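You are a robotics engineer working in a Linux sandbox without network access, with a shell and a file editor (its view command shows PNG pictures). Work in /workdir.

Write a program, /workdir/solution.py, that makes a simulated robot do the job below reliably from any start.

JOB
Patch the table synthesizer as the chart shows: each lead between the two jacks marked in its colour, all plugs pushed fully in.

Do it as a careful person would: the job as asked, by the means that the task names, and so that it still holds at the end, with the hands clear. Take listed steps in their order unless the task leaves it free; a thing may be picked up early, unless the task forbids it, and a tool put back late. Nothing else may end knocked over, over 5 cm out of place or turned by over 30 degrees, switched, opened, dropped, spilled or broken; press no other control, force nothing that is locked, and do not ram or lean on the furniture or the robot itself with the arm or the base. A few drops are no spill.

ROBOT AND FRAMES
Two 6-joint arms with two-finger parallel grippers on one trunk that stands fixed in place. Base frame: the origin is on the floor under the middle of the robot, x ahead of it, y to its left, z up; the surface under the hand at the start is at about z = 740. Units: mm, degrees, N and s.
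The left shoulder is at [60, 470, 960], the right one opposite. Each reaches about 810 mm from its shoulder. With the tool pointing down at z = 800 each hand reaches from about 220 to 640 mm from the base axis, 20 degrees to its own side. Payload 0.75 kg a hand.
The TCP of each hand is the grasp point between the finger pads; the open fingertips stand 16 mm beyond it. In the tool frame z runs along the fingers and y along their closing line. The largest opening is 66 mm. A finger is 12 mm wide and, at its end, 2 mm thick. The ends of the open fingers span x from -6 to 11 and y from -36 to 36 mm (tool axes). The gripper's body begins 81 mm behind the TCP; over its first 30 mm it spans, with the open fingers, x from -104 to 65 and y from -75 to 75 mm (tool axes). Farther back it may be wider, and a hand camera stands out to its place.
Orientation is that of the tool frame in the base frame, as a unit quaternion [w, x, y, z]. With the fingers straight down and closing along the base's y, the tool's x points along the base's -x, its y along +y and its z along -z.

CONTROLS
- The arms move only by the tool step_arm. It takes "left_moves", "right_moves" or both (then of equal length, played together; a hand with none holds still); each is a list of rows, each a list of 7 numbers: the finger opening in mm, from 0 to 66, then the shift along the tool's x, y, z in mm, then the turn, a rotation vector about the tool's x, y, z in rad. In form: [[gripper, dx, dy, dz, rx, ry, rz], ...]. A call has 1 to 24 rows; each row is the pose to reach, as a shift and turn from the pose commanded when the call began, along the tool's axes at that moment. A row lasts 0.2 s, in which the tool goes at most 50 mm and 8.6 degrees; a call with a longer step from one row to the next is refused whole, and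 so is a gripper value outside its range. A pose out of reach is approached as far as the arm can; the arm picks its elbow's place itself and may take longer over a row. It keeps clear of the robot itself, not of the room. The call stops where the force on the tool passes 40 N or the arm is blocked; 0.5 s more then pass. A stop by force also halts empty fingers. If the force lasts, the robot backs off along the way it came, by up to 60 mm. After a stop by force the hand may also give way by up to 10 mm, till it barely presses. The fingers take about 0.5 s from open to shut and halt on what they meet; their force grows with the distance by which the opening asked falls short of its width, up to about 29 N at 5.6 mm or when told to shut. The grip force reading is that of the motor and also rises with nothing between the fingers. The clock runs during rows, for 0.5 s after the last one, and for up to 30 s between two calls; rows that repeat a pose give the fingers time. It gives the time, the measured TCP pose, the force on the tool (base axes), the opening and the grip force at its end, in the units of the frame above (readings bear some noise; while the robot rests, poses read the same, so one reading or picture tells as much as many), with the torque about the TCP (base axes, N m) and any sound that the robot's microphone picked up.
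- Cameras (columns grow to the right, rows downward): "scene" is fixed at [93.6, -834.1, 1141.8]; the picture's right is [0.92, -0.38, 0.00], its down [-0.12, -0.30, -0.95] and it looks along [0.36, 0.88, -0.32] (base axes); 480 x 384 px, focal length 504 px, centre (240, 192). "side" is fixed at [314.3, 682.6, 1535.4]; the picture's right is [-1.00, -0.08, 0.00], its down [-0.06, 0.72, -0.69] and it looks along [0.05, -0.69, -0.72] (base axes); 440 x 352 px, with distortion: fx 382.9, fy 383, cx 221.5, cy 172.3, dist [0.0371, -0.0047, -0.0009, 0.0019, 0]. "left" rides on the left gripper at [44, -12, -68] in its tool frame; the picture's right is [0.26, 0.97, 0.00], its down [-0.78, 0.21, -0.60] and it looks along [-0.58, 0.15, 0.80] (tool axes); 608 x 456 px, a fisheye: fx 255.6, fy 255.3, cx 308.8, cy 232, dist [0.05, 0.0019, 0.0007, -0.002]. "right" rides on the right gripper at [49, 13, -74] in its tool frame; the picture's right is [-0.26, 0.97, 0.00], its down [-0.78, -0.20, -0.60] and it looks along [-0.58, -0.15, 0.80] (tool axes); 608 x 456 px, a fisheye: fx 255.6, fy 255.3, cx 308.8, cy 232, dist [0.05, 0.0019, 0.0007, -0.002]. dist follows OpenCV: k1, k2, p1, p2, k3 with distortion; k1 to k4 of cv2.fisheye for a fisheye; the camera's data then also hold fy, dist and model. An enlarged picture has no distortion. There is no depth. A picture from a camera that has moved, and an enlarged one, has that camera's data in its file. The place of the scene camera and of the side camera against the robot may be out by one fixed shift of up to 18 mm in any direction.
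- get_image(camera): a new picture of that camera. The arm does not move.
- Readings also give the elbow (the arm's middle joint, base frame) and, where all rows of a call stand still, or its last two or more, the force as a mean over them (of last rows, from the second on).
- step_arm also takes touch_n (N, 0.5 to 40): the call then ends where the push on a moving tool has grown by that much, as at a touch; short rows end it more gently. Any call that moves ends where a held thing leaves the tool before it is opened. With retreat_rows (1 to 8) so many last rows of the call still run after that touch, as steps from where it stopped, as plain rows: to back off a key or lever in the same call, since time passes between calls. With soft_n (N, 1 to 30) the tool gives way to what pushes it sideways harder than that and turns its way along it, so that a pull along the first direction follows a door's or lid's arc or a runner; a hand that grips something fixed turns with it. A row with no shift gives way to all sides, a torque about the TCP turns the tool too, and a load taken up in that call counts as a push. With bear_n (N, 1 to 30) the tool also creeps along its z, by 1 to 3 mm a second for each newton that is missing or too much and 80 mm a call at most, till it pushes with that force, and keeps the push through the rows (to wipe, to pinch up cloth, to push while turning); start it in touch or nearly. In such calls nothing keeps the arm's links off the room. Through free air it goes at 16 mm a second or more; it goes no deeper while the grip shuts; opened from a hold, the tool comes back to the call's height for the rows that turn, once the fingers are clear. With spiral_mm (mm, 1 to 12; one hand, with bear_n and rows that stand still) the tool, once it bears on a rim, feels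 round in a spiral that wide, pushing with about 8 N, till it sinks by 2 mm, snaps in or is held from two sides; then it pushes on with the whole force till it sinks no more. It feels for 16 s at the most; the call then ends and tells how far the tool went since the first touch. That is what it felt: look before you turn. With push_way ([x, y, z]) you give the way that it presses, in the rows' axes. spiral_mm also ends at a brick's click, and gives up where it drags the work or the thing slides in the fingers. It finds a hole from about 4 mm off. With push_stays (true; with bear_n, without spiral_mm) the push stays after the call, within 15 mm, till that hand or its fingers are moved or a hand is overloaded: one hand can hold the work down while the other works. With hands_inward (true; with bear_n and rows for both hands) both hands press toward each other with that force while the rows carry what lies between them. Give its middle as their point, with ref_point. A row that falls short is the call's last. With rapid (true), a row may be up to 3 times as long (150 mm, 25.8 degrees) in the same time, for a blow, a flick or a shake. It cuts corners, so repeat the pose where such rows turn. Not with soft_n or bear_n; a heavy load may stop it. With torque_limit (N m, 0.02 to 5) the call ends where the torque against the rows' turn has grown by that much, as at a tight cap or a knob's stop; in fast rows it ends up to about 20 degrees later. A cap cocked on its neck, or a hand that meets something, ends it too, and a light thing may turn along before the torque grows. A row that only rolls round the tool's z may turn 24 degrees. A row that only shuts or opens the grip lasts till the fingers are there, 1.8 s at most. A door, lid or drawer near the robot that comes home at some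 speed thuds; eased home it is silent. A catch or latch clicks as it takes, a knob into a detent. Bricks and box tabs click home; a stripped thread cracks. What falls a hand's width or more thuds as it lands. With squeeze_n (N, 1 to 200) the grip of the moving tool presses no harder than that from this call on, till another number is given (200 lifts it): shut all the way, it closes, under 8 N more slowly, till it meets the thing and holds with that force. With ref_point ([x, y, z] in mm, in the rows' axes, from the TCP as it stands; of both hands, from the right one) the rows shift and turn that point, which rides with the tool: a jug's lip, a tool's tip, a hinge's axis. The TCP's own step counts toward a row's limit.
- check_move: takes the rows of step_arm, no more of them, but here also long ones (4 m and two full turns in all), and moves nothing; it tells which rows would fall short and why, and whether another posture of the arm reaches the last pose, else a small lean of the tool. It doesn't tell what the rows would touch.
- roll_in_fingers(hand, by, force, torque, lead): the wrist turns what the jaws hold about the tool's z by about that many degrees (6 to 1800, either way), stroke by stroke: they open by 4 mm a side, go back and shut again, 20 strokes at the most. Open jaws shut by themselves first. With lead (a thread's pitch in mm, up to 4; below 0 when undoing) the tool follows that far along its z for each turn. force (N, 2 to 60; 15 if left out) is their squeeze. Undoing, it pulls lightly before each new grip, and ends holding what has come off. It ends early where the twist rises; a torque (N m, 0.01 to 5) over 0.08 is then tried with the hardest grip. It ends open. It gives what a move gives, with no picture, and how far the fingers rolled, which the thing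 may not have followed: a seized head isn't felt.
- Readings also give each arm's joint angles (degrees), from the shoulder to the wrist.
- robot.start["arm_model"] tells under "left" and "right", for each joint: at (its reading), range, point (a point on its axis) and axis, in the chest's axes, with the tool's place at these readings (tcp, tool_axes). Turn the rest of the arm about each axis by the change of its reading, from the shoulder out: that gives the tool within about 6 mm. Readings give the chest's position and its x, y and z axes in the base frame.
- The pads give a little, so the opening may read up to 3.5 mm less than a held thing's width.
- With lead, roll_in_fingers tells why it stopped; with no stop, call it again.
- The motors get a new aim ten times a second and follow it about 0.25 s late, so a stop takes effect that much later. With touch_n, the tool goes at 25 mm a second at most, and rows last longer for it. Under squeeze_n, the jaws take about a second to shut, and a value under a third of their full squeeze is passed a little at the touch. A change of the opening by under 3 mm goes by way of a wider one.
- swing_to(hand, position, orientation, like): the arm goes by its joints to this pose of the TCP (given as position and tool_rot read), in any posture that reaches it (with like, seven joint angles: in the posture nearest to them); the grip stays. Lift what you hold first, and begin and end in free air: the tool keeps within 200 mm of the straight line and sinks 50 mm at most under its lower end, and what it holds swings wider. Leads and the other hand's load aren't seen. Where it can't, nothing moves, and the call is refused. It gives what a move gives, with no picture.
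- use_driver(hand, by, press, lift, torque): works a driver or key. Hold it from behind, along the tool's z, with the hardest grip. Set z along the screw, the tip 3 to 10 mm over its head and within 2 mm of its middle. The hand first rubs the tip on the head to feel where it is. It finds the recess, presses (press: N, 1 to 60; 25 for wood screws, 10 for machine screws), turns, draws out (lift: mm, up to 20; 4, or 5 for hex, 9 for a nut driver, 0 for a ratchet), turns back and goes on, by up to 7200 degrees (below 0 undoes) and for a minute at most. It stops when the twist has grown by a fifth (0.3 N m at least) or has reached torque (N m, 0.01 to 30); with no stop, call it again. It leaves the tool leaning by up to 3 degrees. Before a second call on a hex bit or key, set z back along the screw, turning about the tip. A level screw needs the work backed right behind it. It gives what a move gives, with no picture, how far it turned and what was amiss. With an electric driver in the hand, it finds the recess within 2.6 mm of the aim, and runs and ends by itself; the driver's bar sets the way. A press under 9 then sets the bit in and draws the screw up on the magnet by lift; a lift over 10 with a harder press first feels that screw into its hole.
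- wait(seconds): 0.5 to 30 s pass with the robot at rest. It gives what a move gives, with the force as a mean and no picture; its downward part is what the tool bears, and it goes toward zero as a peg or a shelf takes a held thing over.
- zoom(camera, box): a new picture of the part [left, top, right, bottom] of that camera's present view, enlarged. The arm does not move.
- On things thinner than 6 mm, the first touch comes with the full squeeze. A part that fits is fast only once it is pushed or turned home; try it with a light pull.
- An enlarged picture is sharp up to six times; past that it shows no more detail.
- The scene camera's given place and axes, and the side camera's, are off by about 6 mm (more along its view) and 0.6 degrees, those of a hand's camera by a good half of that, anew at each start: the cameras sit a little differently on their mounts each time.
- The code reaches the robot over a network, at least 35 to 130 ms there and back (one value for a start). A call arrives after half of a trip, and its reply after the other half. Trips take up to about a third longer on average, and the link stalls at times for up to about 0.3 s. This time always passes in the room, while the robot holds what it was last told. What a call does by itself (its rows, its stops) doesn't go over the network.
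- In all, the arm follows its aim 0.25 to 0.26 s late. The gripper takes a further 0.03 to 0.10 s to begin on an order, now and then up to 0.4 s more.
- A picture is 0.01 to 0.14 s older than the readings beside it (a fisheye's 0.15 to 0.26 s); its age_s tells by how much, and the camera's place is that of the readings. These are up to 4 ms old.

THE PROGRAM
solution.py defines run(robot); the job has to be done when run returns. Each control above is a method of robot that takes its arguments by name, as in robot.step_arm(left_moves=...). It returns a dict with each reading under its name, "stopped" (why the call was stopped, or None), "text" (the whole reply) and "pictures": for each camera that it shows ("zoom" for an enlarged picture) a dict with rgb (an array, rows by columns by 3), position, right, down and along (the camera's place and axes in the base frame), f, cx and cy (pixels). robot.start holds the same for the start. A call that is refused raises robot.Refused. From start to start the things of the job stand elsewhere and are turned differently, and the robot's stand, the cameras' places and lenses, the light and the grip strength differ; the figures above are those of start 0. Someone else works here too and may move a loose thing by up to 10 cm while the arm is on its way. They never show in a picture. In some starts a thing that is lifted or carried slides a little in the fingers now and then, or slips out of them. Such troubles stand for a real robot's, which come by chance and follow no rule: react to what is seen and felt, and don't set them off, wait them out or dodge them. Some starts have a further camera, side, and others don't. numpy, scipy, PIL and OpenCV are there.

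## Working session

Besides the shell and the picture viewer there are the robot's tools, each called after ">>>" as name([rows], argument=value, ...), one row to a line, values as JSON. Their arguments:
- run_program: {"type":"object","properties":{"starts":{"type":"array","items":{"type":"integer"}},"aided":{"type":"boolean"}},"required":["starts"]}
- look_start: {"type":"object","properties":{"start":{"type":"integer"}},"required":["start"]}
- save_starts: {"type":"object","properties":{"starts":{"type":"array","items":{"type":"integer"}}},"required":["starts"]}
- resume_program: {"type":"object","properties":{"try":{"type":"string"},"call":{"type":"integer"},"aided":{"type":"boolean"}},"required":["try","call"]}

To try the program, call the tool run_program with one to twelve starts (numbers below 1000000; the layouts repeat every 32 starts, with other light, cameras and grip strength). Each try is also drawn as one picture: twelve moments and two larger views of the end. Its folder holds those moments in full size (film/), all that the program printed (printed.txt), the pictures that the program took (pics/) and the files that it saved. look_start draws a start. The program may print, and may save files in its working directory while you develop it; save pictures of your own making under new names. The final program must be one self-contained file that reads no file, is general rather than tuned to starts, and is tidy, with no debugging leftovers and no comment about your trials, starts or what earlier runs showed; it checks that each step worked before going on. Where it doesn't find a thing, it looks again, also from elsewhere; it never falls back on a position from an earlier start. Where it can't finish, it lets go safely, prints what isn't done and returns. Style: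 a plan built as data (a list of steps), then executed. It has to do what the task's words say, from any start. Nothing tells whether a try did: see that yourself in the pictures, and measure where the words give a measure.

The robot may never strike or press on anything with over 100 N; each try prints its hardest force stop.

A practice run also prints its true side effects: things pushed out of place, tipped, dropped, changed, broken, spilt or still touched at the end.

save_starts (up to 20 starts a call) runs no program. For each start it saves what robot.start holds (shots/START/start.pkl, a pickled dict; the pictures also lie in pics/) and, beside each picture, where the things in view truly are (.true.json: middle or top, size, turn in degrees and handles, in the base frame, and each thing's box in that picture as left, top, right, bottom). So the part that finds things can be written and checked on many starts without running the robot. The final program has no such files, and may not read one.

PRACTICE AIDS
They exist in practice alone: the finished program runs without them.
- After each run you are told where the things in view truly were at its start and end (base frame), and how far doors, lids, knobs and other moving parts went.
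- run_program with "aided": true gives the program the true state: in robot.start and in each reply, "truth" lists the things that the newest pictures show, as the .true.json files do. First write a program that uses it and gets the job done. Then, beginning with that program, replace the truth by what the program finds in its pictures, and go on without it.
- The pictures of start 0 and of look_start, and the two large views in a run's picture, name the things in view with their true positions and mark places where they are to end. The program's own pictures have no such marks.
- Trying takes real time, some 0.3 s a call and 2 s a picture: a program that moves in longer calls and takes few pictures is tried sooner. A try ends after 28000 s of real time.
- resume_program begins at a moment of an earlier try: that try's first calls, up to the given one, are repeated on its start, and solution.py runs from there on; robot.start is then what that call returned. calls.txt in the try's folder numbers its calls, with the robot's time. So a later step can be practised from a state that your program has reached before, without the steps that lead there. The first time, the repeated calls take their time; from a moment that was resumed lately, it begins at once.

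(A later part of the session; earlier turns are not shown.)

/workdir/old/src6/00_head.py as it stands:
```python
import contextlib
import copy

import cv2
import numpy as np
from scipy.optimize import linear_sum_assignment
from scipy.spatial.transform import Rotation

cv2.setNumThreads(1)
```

```bash
cd /workdir; cat src/00_head.py src/30_plug.py
```

```text
import contextlib
import copy
import itertools

import cv2
import numpy as np
from scipy.optimize import linear_sum_assignment
from scipy.spatial.transform import Rotation

cv2.setNumThreads(1)

# ---------------------------------------------------------------- the plugs

# For each colour: the range of its hue in degrees, and the saturations at which it begins and is full.
PALETTE = {"red": (-8, 9, 0.15, 0.5), "orange": (16, 34, 0.35, 0.62), "yellow": (43, 75, 0.1, 0.4),
           "green": (105, 160, 0.12, 0.42), "blue": (200, 238, 0.2, 0.52), "purple": (255, 295, 0.1, 0.38),
           "pink": (305, 345, 0.05, 0.2)}
COLOURS = [*PALETTE, "black"]
BODY, RADIUS, PIN, TAIL = 13.0, 6.0, 27.0, 23.0  # from the body's middle to its ends, side, tip and tail
SURE = 0.55  # the support from which a fit counts as a plug


def colour_cast(rgb):
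    """The gains of red, green and blue that tint the picture's greys warm or cool."""
    some = rgb[::4, ::4].reshape(-1, 3)
    some = np.float32(np.r_[some[(some.max(1) > 40) & (some.max(1) < 250)], np.ones((100, 3))])
    some /= some.mean(1, keepdims=True)
    greyness = some.min(1) / some.max(1) * (np.abs(some[:, 1] - 1) < 0.08)
    return np.median(some[greyness > np.clip(np.quantile(greyness, 0.9) - 0.2, 0.5, 0.7)], 0)


def balanced_hsv(rgb):
    """Hue, saturation and value without the picture's cast. An overexposed channel is brighter than it reads."""
    cast, glare = colour_cast(rgb), np.clip((np.float32(rgb) - 240) / 12, 0, 1)
    neutral = cv2.GaussianBlur(rgb / cast / 255, (0, 0), 0.7)
    palest = neutral + glare * (neutral.max(2, keepdims=True) - neutral)
    reddest = np.dstack([palest[..., 0] * max(cast[0], 1.06) ** glare[..., 0], neutral[..., 1:]])
    return cv2.cvtColor(reddest, cv2.COLOR_RGB2HSV)[..., 0], *cv2.split(cv2.cvtColor(palest, cv2.COLOR_RGB2HSV))[1:]


def colour_fields(view, hidden, colours=COLOURS, darkness=0.4):
    """For each colour, how much each pixel looks like a lead of it, from 0 to 1. NaN is unseen.

    A black lead is taken to be darker than its backdrop by at least the part `darkness`.
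    """
    def square(pixels):
        return np.ones((int(pixels) // 2 * 2 + 3,) * 2)

    hue, saturation, value = balanced_hsv(view.rgb)
    chroma, scale, fields = saturation * value, view.focal[0] / (view.pose.p[2] - TABLE), {}
    for colour in colours:
        if colour == "black":
            backdrop = np.where(hidden | (chroma > 0.2), np.median(value[~hidden]), value)
            backdrop = cv2.morphologyEx(backdrop, cv2.MORPH_OPEN, square(4 * scale))
            backdrop = cv2.morphologyEx(backdrop, cv2.MORPH_CLOSE, square(32 * scale))
            dark = np.maximum(1 - value / (backdrop + 1e-3), 0) * np.clip((0.05 + 0.25 * value - chroma) / 0.03, 0, 1) * ~hidden
            dark = cv2.morphologyEx(cv2.morphologyEx(dark, cv2.MORPH_OPEN, square(scale)), cv2.MORPH_CLOSE, square(4 * scale))
            darkest = cv2.dilate(cv2.blur(dark, square(4 * scale).shape), square(14 * scale))
            field = np.clip((dark / np.clip(darkest, darkness, 0.7) - 0.55) / 0.25, 0, 1)
        else:
            low, high, faint, full = PALETTE[colour]
            off = np.abs((hue - (low + high) / 2 + 180) % 360 - 180) - (high - low) / 2
            field = np.clip(1 - off / 6, 0, 1) * np.clip((np.minimum(saturation, chroma / 0.12) - faint) / (full - faint), 0, 1)
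            strongest = cv2.dilate(chroma * (field > 0.5), square(view.focal[0] / 60))
            field = np.minimum(1.5 * field, 1) * np.clip(chroma / np.maximum(0.75 * strongest, 0.05), 0, 1)
            sheen = (view.rgb.max(2) > 224) & (off < 20) & (saturation > 0.03)
            field = np.where(sheen, cv2.morphologyEx(field, cv2.MORPH_CLOSE, square(9 * scale)), field)
        fields[colour] = np.where(hidden, np.float32("nan"), field)
    return fields


def crossings(fields):
    """The pairs of colours (lower, upper) where one lead lies across another's plugs, and so cuts it in pieces."""
    shadows = cv2.dilate(np.uint8(np.any([fields[colour] > 0.5 for colour in PALETTE], 0)), np.ones((17, 17)))
    pieces = {}
    for colour, field in fields.items():
        labels = cv2.connectedComponents(cv2.erode(np.uint8(field > 0.8), np.ones((2, 2))))[1]
        areas = np.bincount(labels.ravel(), 1 - 1.3 * (colour == "black") * shadows.ravel())
        pieces[colour] = labels * (areas[labels] > 60)
    halos = {colour: cv2.dilate(np.uint8(labels > 0), np.ones((9, 9))) for colour, labels in pieces.items()}
    ends = {colour: cv2.dilate(cv2.erode(np.uint8(labels > 0), np.ones((11, 11))), np.ones((99, 99))) * labels
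            for colour, labels in pieces.items()}
    cuts = {(a, b): len(np.unique(pieces[a][halos[b] * pieces[a] > 0])) for a in fields for b in fields}
    return {(a, b) for a, b in cuts if cuts[a, b] > cuts[b, a] and np.any(ends[a] * halos[b])}


def turned_outline(view, middle, axis, sides, rims):
    """The outline of a turned part, as pairs of pixels: a point on it and one 1 mm outside.

    Sides are (place along the axis, radius); rims also tell which way they face and at what angles to sample.
    """
    middle, axis = middle[..., None, :], unit(axis)[..., None, :]
    sight = middle - view.pose.p
    side = unit(np.cross(axis, sight))
    across, forward = np.cross(side, axis), np.cross(unit(sight), side)
    along, radii = np.transpose(sides)[..., None]
    points = [middle + axis * along + side * radii * sign for sign in (1, -1)]
    normals = [side * sign + 0 * along for sign in (1, -1)]
    for place, radius, facing, degrees in rims:
        cos, sin = np.cos(np.radians(degrees))[:, None], np.sin(np.radians(degrees))[:, None]
        slant = np.sum(unit(sight + axis * place) * axis, -1, keepdims=True)
        points.append(middle + axis * place + radius * (side * cos - across * sin * facing * np.sign(slant)))
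        normals.append(unit(side * cos * np.abs(slant) + forward * sin * facing))
    points, normals = np.concatenate(points, -2), np.concatenate(normals, -2)
    return view.project(np.stack([points, points + normals], -2))


def coloured_outline(view, middle, axis):
    sides = [(a, RADIUS) for a in np.linspace(-11, 11, 7)] + [(-16, 3.6), (-19, 3.15), (-22, 2.75), (-26, 2), (-29, 2)]
    rims = [(BODY, RADIUS, 1, (20, 32, 45, 58, 122, 135, 148, 160)), (-12.3, RADIUS, -1, (20, 30, 40, 140, 150, 160))]
    return turned_outline(view, middle, axis, sides, rims)


def fine_outline(view, middle, axis):
    """The outline of a plug so near that its pin and the steps of its body show."""
    sides = ([(a, 1.75) for a in np.linspace(17, 24.5, 7)] + [(26, 1.3)] + [(a, RADIUS) for a in np.linspace(-11, 12, 10)]
             + [(a, 5.82 + 0.14 * a) for a in np.linspace(-22, -16, 5)])
    rims = [(PIN, 0.9, 1, (50, 75, 105, 130)), (BODY, RADIUS, 1, (20, 30, 40, 50, 60, 120, 130, 140, 150, 160)),
            (-12.3, RADIUS, -1, (15, 25, 35, 45, 135, 145, 155, 165)), (-TAIL, 2.6, -1, (25, 155))]
    return turned_outline(view, middle, axis, sides, rims)


class Plug:
    """A plug's place: the middle of its body and the direction of its pin."""

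    def __init__(self, middle, axis, support=0.0):
        self.middle, self.axis, self.support = np.array(middle, float), unit(axis), support

    def at(self, along):
        return self.middle + np.multiply.outer(along, self.axis)


def standing_in(view, field, jack, heights):
    """How well the field shows a plug standing in this jack, for each of these heights above home."""
    middles = JACKS[jack] + np.outer(heights + BODY, UP)
    return contrast(np.nan_to_num(field), coloured_outline(view, middles, 0 * middles - UP), 0.5)


def height_of(middles, axes):
    """How far the lowest points of plugs lie above the table or the panel."""
    ends = middles[..., None, :] + np.array([[-BODY], [BODY], [PIN]]) * axes[..., None, :]
    radii = np.array([RADIUS, RADIUS, 1]) * np.hypot(axes[..., :1], axes[..., 1:2])
    return np.min(ends[..., 2] - radii - ground_under(ends), -1)


def unrest(middles, axes):
    """How unlikely it is that plugs rest like this: sunk in, afloat or with the pin raised."""
    return 0.06 * np.tanh(np.abs(height_of(middles, axes)) / 20) + 0.2 * np.maximum(axes[..., 2], 0) ** 2


def plug_of(values):
    """The middle and the axis of plugs given as x, y, z, bearing and dip."""
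    bearing, dip = values[..., 3], values[..., 4]
    return values[..., :3], np.stack([np.cos(bearing) * np.cos(dip), np.sin(bearing) * np.cos(dip), -np.sin(dip)], -1)


def spot_plugs(view, field, plausible):
    """The thick spots of the field at plausible places, the likeliest first: score, place and guesses at a plug."""
    thickness = cv2.distanceTransform(np.uint8(np.nan_to_num(field) > 0.5), cv2.DIST_L2, 5)
    cells, radii = peaks(cv2.GaussianBlur(thickness, (0, 0), 1), 1.8, 7)
    spots = view.on_level(cells[:, ::-1], RADIUS)
    spots = np.where(ground_under(spots)[:, None] < 0, view.on_level(cells[:, ::-1], TABLE + RADIUS), spots)
    sizes = (radii + 0.5) * norm(spots - view.pose.p) / view.focal[0]
    dips, bearings, along = np.meshgrid((0, 0.4, 0.8, 1.2), np.arange(24) * np.pi / 12, (-7, 0, 7), indexing="ij")
    found = []
    for index in np.argsort(np.abs(sizes - 6.5)):
        spot, sight = spots[index], spots[index] - view.pose.p
        if not (3.8 < sizes[index] < 15 and plausible(spot)) or any(norm(spot - other[1]) < 8 for other in found):
            continue
        guesses = np.stack(np.broadcast_arrays(*spot, bearings, dips), -1)
        guesses[..., :3] += along[..., None] * plug_of(guesses)[1] + 18 * dips[..., None] * sight / sight[2]
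        guesses = guesses.reshape(4, 72, 5)
        scores = contrast(field, coloured_outline(view, *plug_of(guesses)), 2.5)
        ahead = np.cos(guesses[..., 3] - guesses[0, np.argmax(scores.max(0)), 3]) > 0
        best = [guesses[range(4), np.argmax(scores + 9 * half, 1)] for half in (ahead, ~ahead)]
        found.append((scores.max(), spot, np.concatenate(best)))
        if len(found) == 25:
            break
    return sorted((find for find in found if find[0] > 0.38), key=lambda find: -find[0])


def is_printed(view, plug):
    """Whether what seems a black plug is a jack's ring, which looks like one seen end-on, or a label."""
    ends = view.on_level(view.project(plug.at([-BODY, BODY])), 0)
    return abs(plug.axis @ unit(plug.middle - view.pose.p)) > 0.98 or np.all(np.abs(ends - [LABELS, 0, 0]) < [5, FLANK, 1])


def find_plugs(view, field, plausible, black):
    """The loose plugs that the field of an enlarged picture shows, the surest first."""
    def outline(values):
        return coloured_outline(view, *plug_of(values))

    starts = [guesses for _, _, guesses in spot_plugs(view, field, plausible)[:5]]
    if not starts:
        return []
    values = fit_outline(outline, field, np.concatenate(starts), [20, 20, 20, 0.4, 0.25], (5, 4, 3, 2, 1.5, 1, 0.7, 0.5))
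    supports = contrast(field, outline(values), 0.35) - unrest(*plug_of(values))
    plugs = []
    for index in np.argsort(-supports):
        middle, axis = plug_of(values[index])
        sight, height = middle - view.pose.p, height_of(middle, axis)
        if norm(sight) > 170 and abs(height) < 0.06 * -sight[2]:  # from afar the ground tells the distance better
            middle = middle - sight * height / sight[2]
        apart = [norm(np.cross(other.at([-8, 0, 8]) - middle, unit(sight))).min() > 8 for other in plugs]
        plug = Plug(middle, axis, min(supports[index] + 0.12 * black, 1))  # shadows blur a black plug's outline
        if supports[index] > 0.4 and all(apart) and plausible(middle) and not (black and is_printed(view, plug)):
            plugs.append(plug)
    return plugs
```

```bash
cd /workdir; cat src/70_job.py src/80_run.py
```

```text
# ---------------------------------------------------------------- the job

# Looks over the table: the x and y looked at, facing, lean and distance; y and facing count toward the hand's side.
LOOKS = [(50, 275, 90, 0, 230), (20, 195, -90, 20, 230), (-85, 90, 0, 20, 230), (50, 70, 0, 12, 270),
         (-100, 200, -40, 5, 230), (170, 170, -30, 10, 280), (50, 420, 90, 0, 260)]
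OVERVIEWS = [(-10, 20, -10, 20, 290), (-30, 120, -10, 10, 320), (30, -60, -20, 30, 320), (-90, 0, 0, 5, 300)]
POSTURES = [(-80, 30, 0, 20, 210), (0, 60, -60, 5, 200), (-10, 30, -25, 42, 150), (0, 70, 40, 15, 190)]
INSPECTIONS = [(0, 70, 0, 20, 330), (0, 70, -20, 50, 330), (0, 70, -50, 25, 300), (0, 70, 30, 25, 300)]
PLAY = 1.9  # how far short of home a plug that is home may seem to stand
SHIFTS = (0.5, 1.5, 5, 15, 50)  # how far the synthesizer may have been pushed, the likeliest first
# Tries at seating a plug: the side from which it comes, which changes in case it trapped a lead, and the pushes (down, aside).
SEATINGS = [(180, [(10, 0), (15, 0)]), (55, [(10, 0), (15, 0)]), (-55, [(10, 0), (15, 3), (15, -3), (21, 0)])]


class Setback(Exception):
    """A step did not work out."""


class Job:
    def __init__(self, robot):
        self.calibration, self.bench = Calibration(), Bench()
        self.calibration.state[:3] = 450, 0, 740 - TABLE
        self.hands = [Hand(robot, name, self.calibration) for name in ("left", "right")]
        self.active, self.parked = self.hands[0], set()
        self.patches = {}  # colour: its two jacks
        self.whereabouts = {}  # colour: about where a loose plug is to be expected
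        self.sureness = {}  # colour: how much that spot looked like a plug
        self.crossings = set()
        self.misses = []  # where the hands have lately reached for a plug in vain

    # ------------------------------------------------------------ getting about

    def travel(self, hand, *goals, height=OVERHEAD, **options):
        """Goes up to this height, across, and down through the goals."""
        near = norm((hand.pose.p - goals[0].p)[:2]) < 40 and abs(hand.angles_for(goals[0])[5] - hand.angles[5]) < 1.5
        if not hand.move(*([] if near else [raised(hand.pose, height), raised(goals[0], height)]), *goals, rest=1, **options):
            raise Setback(f"the {hand.name} hand was stopped on its way")

    def park(self, hand):
        if hand not in self.parked:
            aside = Pose(tool_axes(10 * hand.side), [340, 450 * hand.side, 990])
            self.travel(hand, Calibration.panel(self.calibration.state).inverse() @ aside)
            self.parked.add(hand)

    def use(self, hand):
        """Makes room for this hand."""
        self.park(self.other(hand))
        self.parked.discard(hand)
        self.active = hand

    def other(self, hand):
        return self.hands[hand is self.hands[0]]

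    def look(self, hand, x, y, facing, lean, distance, z=0, **options):
        """A picture of a place; y and the facing count toward the hand's own side."""
        eye = hand.mount.p + distance * unit([-0.13, 0, 1])
        pose = self.bench.roughly(hand, (x, y * hand.side, z), facing * hand.side, lean, eye)
        if pose is not None:
            self.use(hand)
            self.travel(hand, pose, **options)
        return hand.picture()

    # ------------------------------------------------------------ finding things

    def take_bearings(self, hand, view, shifts=SHIFTS[:2]):
        return hand.take_bearings(view, np.delete(JACKS, list(self.bench.seated), 0), shifts)

    def find_panel(self, hand, **options):
        """Looks for the jacks wherever they may have got to and, if too few of them show, near where they were."""
        for shifts in (SHIFTS, SHIFTS[:3]):
            for look in OVERVIEWS:
                if self.take_bearings(hand, self.look(hand, *look, **options), shifts):
                    return
        raise Setback("the synthesizer's jacks are not to be seen")

    def calibrate(self, hand):
        """Measures the arm's errors against the panel, and the camera's place against the fingertips."""
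        self.find_panel(hand, opening=50)
        sightings = [hand.sight_fingertips() for look in POSTURES if self.take_bearings(hand, self.look(hand, *look, height=0))]
        clarity, grip = max(sightings, key=lambda sighting: sighting[0], default=(0, None))
        if len(sightings) < 3 or clarity < 0.35:
            raise Setback(f"the {hand.name} hand could not be measured against the panel")
        hand.learn_mount(grip)

    def survey(self, hand):
        """Notes which leads lie on this hand's side, and which lie on top of others."""
        self.look(hand, 50, 320, 90, 0, 330, TABLE, opening=66, height=0)
        for x in (-45, 145):
            view = hand.picture(np.array([x, 300 * hand.side, TABLE]), 230)
            fields = colour_fields(view, hand.hidden(view), darkness=0.7)
            self.crossings |= crossings(fields)
            for colour, field in fields.items():
                for score, spot, _ in spot_plugs(view, field, lambda point: self.may_be_plug(view, point))[:1]:
                    if score > self.sureness.get(colour, 0):
                        self.sureness[colour], self.whereabouts[colour] = score, spot

    def read_chart(self):
        readings = []
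        for hand in (self.active, self.other(self.active)):
            for aside, distance in ((0, 430), (20, 390), (-70, 480)):
                x, y, z = self.bench.chart.p
                self.look(hand, x, y * hand.side + aside, -10, 60, distance, z + 10, opening=66)
                view = hand.picture(self.bench.chart.p, np.array([300, 200]))
                chart = locate_chart(view, self.bench.chart)
                if chart is not None:
                    self.bench.chart = chart
                    readings.append(ink_misfits(view, chart, hand.hidden(view)))
                    self.patches = patches_from(np.ma.masked_invalid(readings).mean(0).filled(1))
                if self.patches:
                    return
        raise Setback("the chart could not be read")

    def may_be_plug(self, view, spot):
        """Whether a loose plug could lie at this spot, with nothing else on the line of sight to it."""
        seated = [JACKS[jack] + z * UP for jack in self.bench.seated for z in (7, 20)]
        others = [*seated, *(KNOBS + 7 * UP), *self.bench.chart(CHART_MARKS)]
        return (-230 < spot[0] < 320 and abs(spot[1]) < 520
                and norm(np.cross(others - spot, unit(spot - view.pose.p))).min() > 8)

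    def close_up(self, hand, spot, colour):
        """The plugs of this colour in an enlarged picture of a spot, the picture and its field. Notes their neighbours too."""
        distance = norm(spot - hand.pose(hand.mount.p))
        view = hand.picture(spot, int(np.clip(80 * hand.lens.focal[0] / distance, 70, 200)))
        fields = colour_fields(view, hand.hidden(view))
        self.bench.loose = {name: find_plugs(view, field, lambda point: self.may_be_plug(view, point), name == "black")
                            for name, field in fields.items()}
        return self.bench.loose[colour], view, fields[colour]

    def plugs_in_view(self, hand, view, colour, expected):
        """The loose plugs of this colour that a picture shows, each checked in an enlarged one."""
        field = colour_fields(view, hand.hidden(view), [colour])[colour]
        spots = spot_plugs(view, field, lambda point: self.may_be_plug(view, point))
        seen = []
        for _, spot, _ in sorted(spots, key=lambda find: norm(find[1][:2] - expected) / 600 - find[0])[:4]:
            if all(norm(np.cross(spot - plug.middle, unit(spot - view.pose.p))) > 15 for plug in seen):
                plugs = [plug for plug in self.close_up(hand, spot, colour)[0] if plug.support > SURE]
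                yield from plugs
                seen += plugs
                if sum(plug.support > 0.7 for plug in seen) >= len(self.open_jacks(colour)):
                    return

    def search(self, colour):
        """A hand and a loose plug of this colour that it can take; None if no look shows one."""
        def distance(point, hand, look):
            return norm(point[:2] * [1, hand.side] - look[:2])

        expected, anchor, options = self.whereabouts.get(colour, np.zeros(3))[:2], self.anchor(colour), []
        looks = [pair for pair in itertools.product(self.hands, LOOKS) if anchor is None or distance(JACKS[anchor], *pair) < 260]
        for count, (hand, look) in enumerate(sorted(looks, key=lambda pair: distance(expected, *pair))):
            view = self.look(hand, *look, opening=66)
            if look[1] < FLANK:
                self.take_bearings(hand, view)
            for plug in self.plugs_in_view(hand, view, colour, expected):
                misses = sum(norm(plug.middle - spot) < 15 for spot in self.misses)
                for taker in self.hands:
                    cost = self.bench.grasp(taker, plug)[0] + 11 * misses ** 2
                    if anchor is None or cost < 45:
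                        cost += 150 * (1 - plug.support) ** 2 + 10 * (self.jack_for(taker, colour) is None) + (taker is not hand)
                        options.append((cost, (taker, plug)))
            if cheapest(options)[0] < 22 + 7 * count:
                break
        return cheapest(options)[1]

    def open_jacks(self, colour):
        return [jack for jack in self.patches[colour] if jack not in self.bench.seated]

    def anchor(self, colour):
        """The jack that holds this lead's other plug, if any."""
        return next((jack for jack in self.patches.get(colour, ()) if jack in self.bench.seated), None)

    def effort(self, hand, jack, held=None):
        """The cost of seating a plug in this jack, should it slip a little the worse way."""
        return self.bench.facing(hand, held_at((slant_of(held) if held else SLANT) - 2), jack)[0]

    def jack_for(self, hand, colour, held=None):
        """The open jack of this colour that suits the hand best; None if the other hand had better do it."""
        jacks = self.open_jacks(colour)
        rival = min(self.effort(self.other(hand), jack) for jack in jacks)
        if len(jacks) == 2:
            jacks = [jack for jack in jacks if FLANK - JACKS[jack, 1] * hand.side < SPAN or rival > 25]
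        options = [(self.effort(hand, jack, held), jack) for jack in jacks]
        return cheapest((cost - JACKS[jack] @ [0.13, 0.1 * hand.side, 0], jack) for cost, jack in options if cost < rival + 25)[1]

    def landing(self, hand, colour, jack):
        """A free place beside the synthesizer for the second plug of a lead whose first goes into this jack."""
        others = [spot for other, spot in self.whereabouts.items() if other != colour and self.open_jacks(other)]
        places = [np.array([x, (FLANK + 60) * hand.side, TABLE]) for x in range(-10, 71, 10)]
        return min(places, key=lambda place: abs(place[0] - JACKS[jack, 0]) / 3
                   + sum(max(75 - norm(place - spot), 0) for spot in others))

    # ------------------------------------------------------------ handling plugs

    def sight(self, hand, plug, colour):
        """The plug as a new, enlarged picture shows it; None if it is not there."""
        found, view, field = self.close_up(hand, plug.middle, colour)
        seen = cheapest((norm(near.middle - plug.middle) - 40 * near.support, near) for near in found)[1]
        return plug_by_edges(view, field, [plug, seen or plug]) if colour == "black" else seen

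    def approach(self, hand, plug, colour):
        """Brings the open fingers just short of the plug. Gives the pose that grips it and the plug as seen from there."""
        self.use(hand)
        for count in range(5):
            pose = self.bench.grasp(hand, plug)[1]
            if pose is None:
                break
            standoff = pose.shifted(-32 * pose.R[:, 2])
            if norm(standoff.p - hand.pose.p) < 12 and np.abs(hand.angles_for(standoff) - hand.angles).max() < 0.4:
                return pose, plug
            self.travel(hand, standoff.shifted(25 * UP), standoff, opening=32)
            before, plug = plug, self.sight(hand, plug, colour)
            if plug is None:
                raise Setback("the plug is not where it was seen")
            if count and norm(plug.middle - before.middle) < 3 and angle_between(plug.axis, before.axis) < 8:
                return pose.shifted(plug.middle - before.middle), plug
        raise Setback("the plug is out of reach")

    def straddle(self, hand, pose):
        """Brings the open fingers round a plug. Where they fall short it urges them on, but does not leave them pressing."""
        hand.move(pose, pace=8, push=0 * UP)
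        pose = pose.shifted(min(hand.pose(GRIP)[2] - pose(GRIP)[2], 0) * UP)
        if norm(hand.pose(GRIP) - pose(GRIP)) > 1.8:
            hand.move(pose, pace=8, push=np.clip(pose(GRIP) - hand.pose(GRIP), -2, [2, 2, -1]))
        if hand.force[2] > 10:
            hand.move(hand.pose, push=-2 * UP)

    def pick(self, hand, plug, colour):
        """Grips the plug and lifts it. Gives the angle at which it lies in the fingers."""
        pose, plug = self.approach(hand, plug, colour)
        hand.move(pose.shifted(-18 * pose.R[:, 2]), opening=AJAR, pace=12)
        self.straddle(hand, pose)
        for _ in range(2 if plug.axis[2] < -0.3 else 0):  # a plug on its tip slides when the hand meets its lead
            now = self.sight(hand, plug, colour) or plug
            ray = now.middle - hand.pose(hand.mount.p)
            slide = now.middle - plug.middle - ray * (now.middle - plug.middle)[2] / ray[2]
            if not 2.5 < norm(slide) < 25:
                break
            pose, plug = pose.shifted(slide), Plug(plug.middle + slide, plug.axis)
            self.straddle(hand, pose)
        self.bench.loose.clear()
        self.grip(hand)
        if plug.axis[2] < -0.85 and ground_under(plug.middle) == 0:
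            self.draw_up(hand)
        else:
            hand.move(hand.pose.shifted(25 * UP - 10 * pose.R[:, 2]), pace=20)
        self.check_grip(hand)
        return angle_between(pose.R[:, 2], plug.axis)

    def pull_out(self, hand, jack, proud=0.0):
        """Draws out the plug that stands in this jack, so many mm short of home. Gives how it lies in the fingers."""
        facing = self.bench.facing(hand, held_at(SLANT), jack)[1]
        if facing is None:
            raise Setback("the jack is out of reach")
        pose = upright(held_at(SLANT), facing, JACKS[jack] + (BODY - PIN + proud) * UP)
        standoff = pose.shifted(-35 * pose.R[:, 2])
        self.use(hand)
        self.travel(hand, pose.shifted(-100 * pose.R[:, 2]), standoff, opening=AJAR)
        self.check_bearings(hand, standoff)
        self.straddle(hand, pose)
        self.grip(hand)
        self.bench.seated.pop(jack, None)
        self.draw_up(hand)
        return self.held_plug(hand, held_at(SLANT))

    def draw_up(self, hand):
        """Pulls the held plug out of a jack, in short steps since it jams unless the pull is straight."""
< truncated lines 266-272 >
...rce, 22) * UP + wiggle, squeeze_n=200)
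            self.check_grip(hand)
            before, height = height, hand.pose(GRIP)[2] - start(GRIP)[2]
            force += 4 * (height < before + 2)
        hand.move(start.shifted(40 * UP), pace=15)
        hand.heard = heard

    def grip(self, hand):
        hand.move(opening=0, squeeze_n=200)
        self.check_grip(hand)

    def check_grip(self, hand):
        if not hand.holds_plug():
            raise Setback(f"the fingers stand {hand.gap} mm apart, which is not a plug")

    def carry(self, hand, pose, anchor=None):
        """Takes the held plug to this pose. It keeps the anchor ahead of the fingers, lest the lead wind round them."""
        goals = [raised(pose, CARRYING), pose]
        if anchor is not None:
            start, end = (np.array([hand.pose(GRIP), pose(GRIP)]) - JACKS[anchor]) * [1, 1, 0]
            gate = goals[0].shifted(50 * np.cross(UP, pose.R[:, 1]) - end)
            if (start @ pose.R[:, 1]) * (end @ pose.R[:, 1]) < 0 and np.isfinite(hand.strain(gate)):
                goals.insert(0, gate)
        self.travel(hand, *goals, height=CARRYING, pace=32)
        self.check_grip(hand)
        self.check_bearings(hand, pose)

    def hang_out(self, hand, x, y):
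        """Lifts the lead by the held plug till it hangs free, and lands its other plug at this place."""
        here = hand.pose(GRIP)
        places = [(*here[:2], HANGING), (x, y, HANGING), (x, y, CARRYING + 10)]
        if here[1] * hand.side < FLANK - 100:
            places[:1] = [(*here[:2], CARRYING), (FRONT - 40, here[1], HANGING), (FRONT - 40, y, HANGING)]
        poses = [self.bench.roughly(hand, place, -20 * hand.side, SLANT) for place in places]
        for pose in poses:
            if pose is not None and not hand.move(pose, pace=30):
                raise Setback("the lead could not be lifted")

    def turn_plug(self, hand, anchor):
        """Loosens the grip and wipes the plug's tail over the synthesizer's edge, so that its pin swings down."""
        ledge = self.bench.ledge(hand, anchor)
        if ledge is None:
            raise Setback("the synthesizer's edge is out of reach")
        edge, facing = ledge

        def at(x, z):
            return placed(tool_axes(facing, 20), edge + x * heading(facing) + z * UP)

        self.carry(hand, at(-13, 100))
        hand.move(at(-13, 35), pace=32)
        hand.move(at(-12, 12), squeeze_n=4, rest=1)
        hand.move(at(-11, -3), at(-9, -12), at(-7, -21), at(-4.5, -22), pace=6, push=0 * UP)
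        hand.move(at(-16, -20), squeeze_n=200, pace=6)
        hand.move(at(-20, 50))

    def make_ready(self, hand, held, anchor):
        """Turns the held plug till it points the way to go in. Gives how it then lies in the fingers."""
        for _ in range(2):
            if slant_of(held) > SLANTS[1]:
                self.turn_plug(hand, anchor)
                held = self.held_plug(hand, held_at(SLANT))
        self.check_slant(held)
        return held

    def check_slant(self, held):
        if not SLANTS[0] - 5 < slant_of(held) < SLANTS[1] + 6:
            raise Setback("the plug lies askew in the fingers")

    def check_bearings(self, hand, pose):
        """Makes sure that the hand is at this pose, even if the synthesizer has been moved."""
        if not self.take_bearings(hand, hand.picture()):
            self.find_panel(hand)
            self.travel(hand, pose)

    def held_plug(self, hand, expected):
        """How the plug lies in the fingers. Where the picture is unclear, what was expected counts for more."""
        self.check_grip(hand)
        view = hand.picture(hand.pose(HINGE), 170)
        held = find_held_plug(view, hand.mount, expected, 10)
        if held.support < 0.5:
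            same, turned = find_held_plug(view, hand.mount, expected, 2), find_held_plug(view, hand.mount, held_at(70), 25)
            held = cheapest([(-held.support, held), (-same.support - 0.04, same), (0.08 - turned.support, turned)])[1]
        if held.support < 0.3:
            raise Setback("no plug shows between the fingers")
        return held

    def ease_in(self, hand, held, facing, mouth):
        """Sets the pin on a jack's mouth and presses lightly. Tells whether it sank in."""
        hand.move(upright(held, facing, mouth + 3 * UP), pace=3)
        tip, force, drag = np.zeros(3), 2, 0
        while force < 8 and drag < 9:
            push = np.r_[-np.clip(1.5 * tip[:2], -2.5, 2.5), -force - drag]
            hand.move(upright(held, facing, mouth + (min(tip[2], 0) - 1) * UP), pace=3, push=push)
            tip = hand.pose(held.at(PIN)) - mouth
            if tip[2] < -2.5:
                return True
            if tip[2] > 0.8:  # a lead bears the hand up
                drag += 1.5
            else:
                force *= 1.37
        return False

    def enter(self, hand, held, jack, anchor, side=180):
        """Brings the pin into this jack from one side. Gives the pose of the hand in which the plug would be home."""
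        facing = self.bench.facing(hand, held, jack, anchor)[1]
        if facing is None:
            raise Setback("the jack is out of reach")
        before = upright(held, facing, JACKS[jack] + 18 * heading(facing + side) + 32 * UP)
        self.carry(hand, before, anchor)
        for offset in [0, 0] + [heading(angle) for angle in (0, 120, 240)]:
            hand.move(before, upright(held, facing, JACKS[jack] + 8 * UP), pace=15, rest=1)
            self.take_bearings(hand, hand.picture())
            held = self.held_plug(hand, held)
            self.check_slant(held)
            if self.ease_in(hand, held, facing, JACKS[jack] + offset):
                return upright(held, facing, JACKS[jack] + offset + (BODY - PIN) * UP)
            hand.move(hand.pose.shifted(15 * UP), pace=15, push=0 * UP)
            self.calibration.allow_shift(0.7)
        raise Setback("the pin would not enter its jack")

    def seat(self, hand, held, jack, colour):
        """Pushes the held plug into this jack till it snaps home, and lets go."""
        for side, pushes in SEATINGS:
            hand.heard.discard("snap")
            home = self.enter(hand, held, jack, self.anchor(colour), side)
            for force, wiggle in pushes:
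                hand.move(home, pace=3, push=np.array([wiggle, -wiggle * hand.side, -force]))
                if "snap" in hand.heard:
                    self.bench.seated[jack] = colour
                    self.let_go(hand)
                    return
            self.draw_up(hand)
            hand.move(raised(hand.pose, CARRYING), pace=25)
            held = self.held_plug(hand, held)
        raise Setback("the plug would not snap home")

    def let_go(self, hand):
        hand.move(hand.pose, push=0 * UP)
        hand.move(opening=AJAR)
        back = hand.pose.shifted(-90 * hand.pose.R[:, 2])
        hand.move(back, back.shifted(30 * UP), pace=25)

    def hand_over(self, hand, held, colour):
        """Stands the plug loosely in a free jack, from which the other hand takes it."""
        taker, anchor = self.other(hand), self.anchor(colour)
        near = JACKS[self.open_jacks(colour)].mean(0) if anchor is not None else [FRONT, 60 * hand.side, 0]
        leads = [ends for other, ends in self.patches.items() if not self.open_jacks(other)]
        jack = cheapest((self.effort(hand, jack, held) + self.effort(taker, jack) + norm(JACKS[jack] - near) / 30
                         + 30 * sum(hindrance(ends, jack) for ends in leads), jack)
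                        for jack in range(len(JACKS)) if jack not in self.bench.seated)[1]
        if jack is None:
            raise Setback("no free jack is within reach of both hands")
        if anchor is None:
            self.hang_out(hand, FRONT - 30, JACKS[jack, 1] + 100 * hand.side)
        home = self.enter(hand, held, jack, anchor)
        for force in (1, 4, 7):
            hand.move(home.shifted(4 * UP), pace=3, push=-force * UP)
            proud = hand.pose(GRIP)[2] - home(GRIP)[2]
            if proud < 8:
                break
        self.let_go(hand)
        self.whereabouts[colour] = JACKS[jack]
        return taker, self.pull_out(taker, jack, np.clip(proud, 0, 5))

    def hand_for(self, jack):
        return min(self.hands, key=lambda hand: self.effort(hand, jack) - hand.side * JACKS[jack, 1] / 5)

    def take(self, colour):
        """Takes a loose plug of this lead or, failing that, its seated one. Gives the hand and how the plug lies in it."""
        anchor, found = self.anchor(colour), self.search(colour)
        if found is None and anchor is None:
            raise Setback("no loose plug was found within reach")
        if found is None:
            hand = self.hand_for(anchor)
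            return hand, self.pull_out(hand, anchor)
        hand, plug = found
        self.whereabouts[colour] = plug.middle
        self.misses.append(plug.middle)
        held = held_at(self.pick(hand, plug, colour))
        self.misses.clear()
        if slant_of(held) <= SLANTS[1]:
            held = self.held_plug(hand, held)
        return hand, self.make_ready(hand, held, anchor)

    def plug_in(self, colour):
        """Seats a plug of this lead."""
        hand, held = self.take(colour)
        if self.jack_for(hand, colour, held) is None:
            hand, held = self.hand_over(hand, held, colour)
        jack = self.jack_for(hand, colour, held)
        if jack is None:
            raise Setback("the jack is out of reach")
        if self.anchor(colour) is None:
            self.whereabouts[colour] = self.landing(hand, colour, jack)
            self.hang_out(hand, *self.whereabouts[colour][:2])
            held = self.make_ready(hand, self.held_plug(hand, held), None)
        self.seat(hand, held, jack, colour)

    # ------------------------------------------------------------ the steps of the plan

    def patch(self, colour):
        """Seats both plugs of this lead."""
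        for _ in range(3):
            if self.open_jacks(colour):
                self.plug_in(colour)
            if any("pop" in hand.heard for hand in self.hands):
                self.inspect()
        if self.open_jacks(colour):
            raise Setback("one end is still loose")

    def heights_of_plugs(self, hand, jacks):
        """How far short of home the plugs in these jacks stand; infinite for those that are gone."""
        steps, fits = np.arange(-1.5, 12, 0.25), []
        for look in INSPECTIONS:
            if self.take_bearings(hand, self.look(hand, *look, opening=66)):
                view = hand.picture(np.array([0, look[1] * hand.side, BODY]), 200)
                self.take_bearings(hand, view)
                fields = colour_fields(view, hand.hidden(view))
                fits.append([standing_in(view, fields[self.bench.seated[jack]], jack, steps) for jack in jacks])
                fit = np.linalg.norm(np.maximum(fits, 0), axis=0) - 0.01 * np.abs(steps)
                heights = np.where(fit.max(1) > 0.23, steps[fit.argmax(1)], np.inf)
                if len(fits) > 1 and heights.max() < PLAY and fit.max(1).min() > 0.3:
                    break
        if not fits:
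            self.find_panel(hand)
            raise Setback("the plugs could not be inspected")
        return heights

    def inspect(self):
        """Strikes off the plugs that have come out, and seats anew those that stand proud."""
        heights = {}
        for hand in (self.active, self.other(self.active)):
            hand.heard.clear()
            jacks = [jack for jack in self.bench.seated if JACKS[jack, 1] * hand.side > 0]
            if jacks:
                heights.update(zip(jacks, self.heights_of_plugs(hand, jacks)))
        for jack, height in heights.items():
            if height > PLAY:
                colour, hand = self.bench.seated.pop(jack), self.hand_for(jack)
                self.whereabouts[colour] = JACKS[jack]
                if np.isfinite(height):
                    self.seat(hand, self.pull_out(hand, jack, height), jack, colour)

    def recover(self, colour):
        """Frees the working hand: lays down a plug that it holds and turns out of any lead that holds it."""
        hand = self.active
        with contextlib.suppress(Setback):
            self.check_grip(hand)
            self.draw_up(hand)
            pose = self.bench.resting_place(hand, self.anchor(colour))
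            if pose is not None:
                hand.creep(hand.pose.shifted((CARRYING - hand.pose(GRIP)[2]) * UP), raised(pose, CARRYING), pose)
        if hand.opening == 0:
            self.let_go(hand)
        clear = self.bench.roughly(hand, raised(hand.pose, OVERHEAD)(GRIP), -(15 + self.bench.veer) * hand.side, 10)
        if clear is not None:
            hand.move(raised(hand.pose, CARRYING))
            hand.move(clear)

    def order(self):
        """The colours: leads that lie on top before those below, and far jacks before the leads in front of them."""
        harm = {(first, then): 9 * ((first, then) in self.crossings)
                + sum(hindrance(self.patches[first], jack) for jack in self.patches[then])
                for first, then in itertools.permutations(self.patches, 2)}
        return min(itertools.permutations(self.patches), key=lambda order: sum(map(harm.get, itertools.combinations(order, 2))))


# ---------------------------------------------------------------- the plan

VEERS = (0, 0, 45, -45, 0, 25)  # one for each try at a step
ROUNDS = 3
TIME_LIMIT = 3600  # seconds after which no further try begins


def execute(robot, job, plan):
    """Carries out the steps, each a function and its arguments. Tells whether all of them worked."""
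    worked = []
    for step, *arguments in plan:
        for job.bench.veer in VEERS:
            if job.active.reply["clock"] > TIME_LIMIT and step != job.park:
                return False
            try:
                worked.append(step(*arguments))
                break
            except (Setback, robot.Refused) as setback:
                print(step.__name__, *arguments, "-", setback)
                with contextlib.suppress(robot.Refused):
                    job.recover(arguments[0] if step == job.patch else None)
    return len(worked) == len(plan)


def run(robot):
    job = Job(robot)
    preparation = [(step, hand) for hand in job.hands for step in (job.calibrate, job.survey)] + [(job.read_chart,)]
    if execute(robot, job, preparation):
        patching = [(job.patch, colour) for colour in job.order()] + [(job.inspect,)]
        for _ in range(ROUNDS):
            if any(job.open_jacks(colour) for colour in COLOURS):
                execute(robot, job, patching)
    execute(robot, job, [(job.park, hand) for hand in job.hands])
    undone = [colour for colour in COLOURS if not job.patches or job.open_jacks(colour)]
    print("Not patched: " + ", ".join(undone) if undone else "All leads are patched.")
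```

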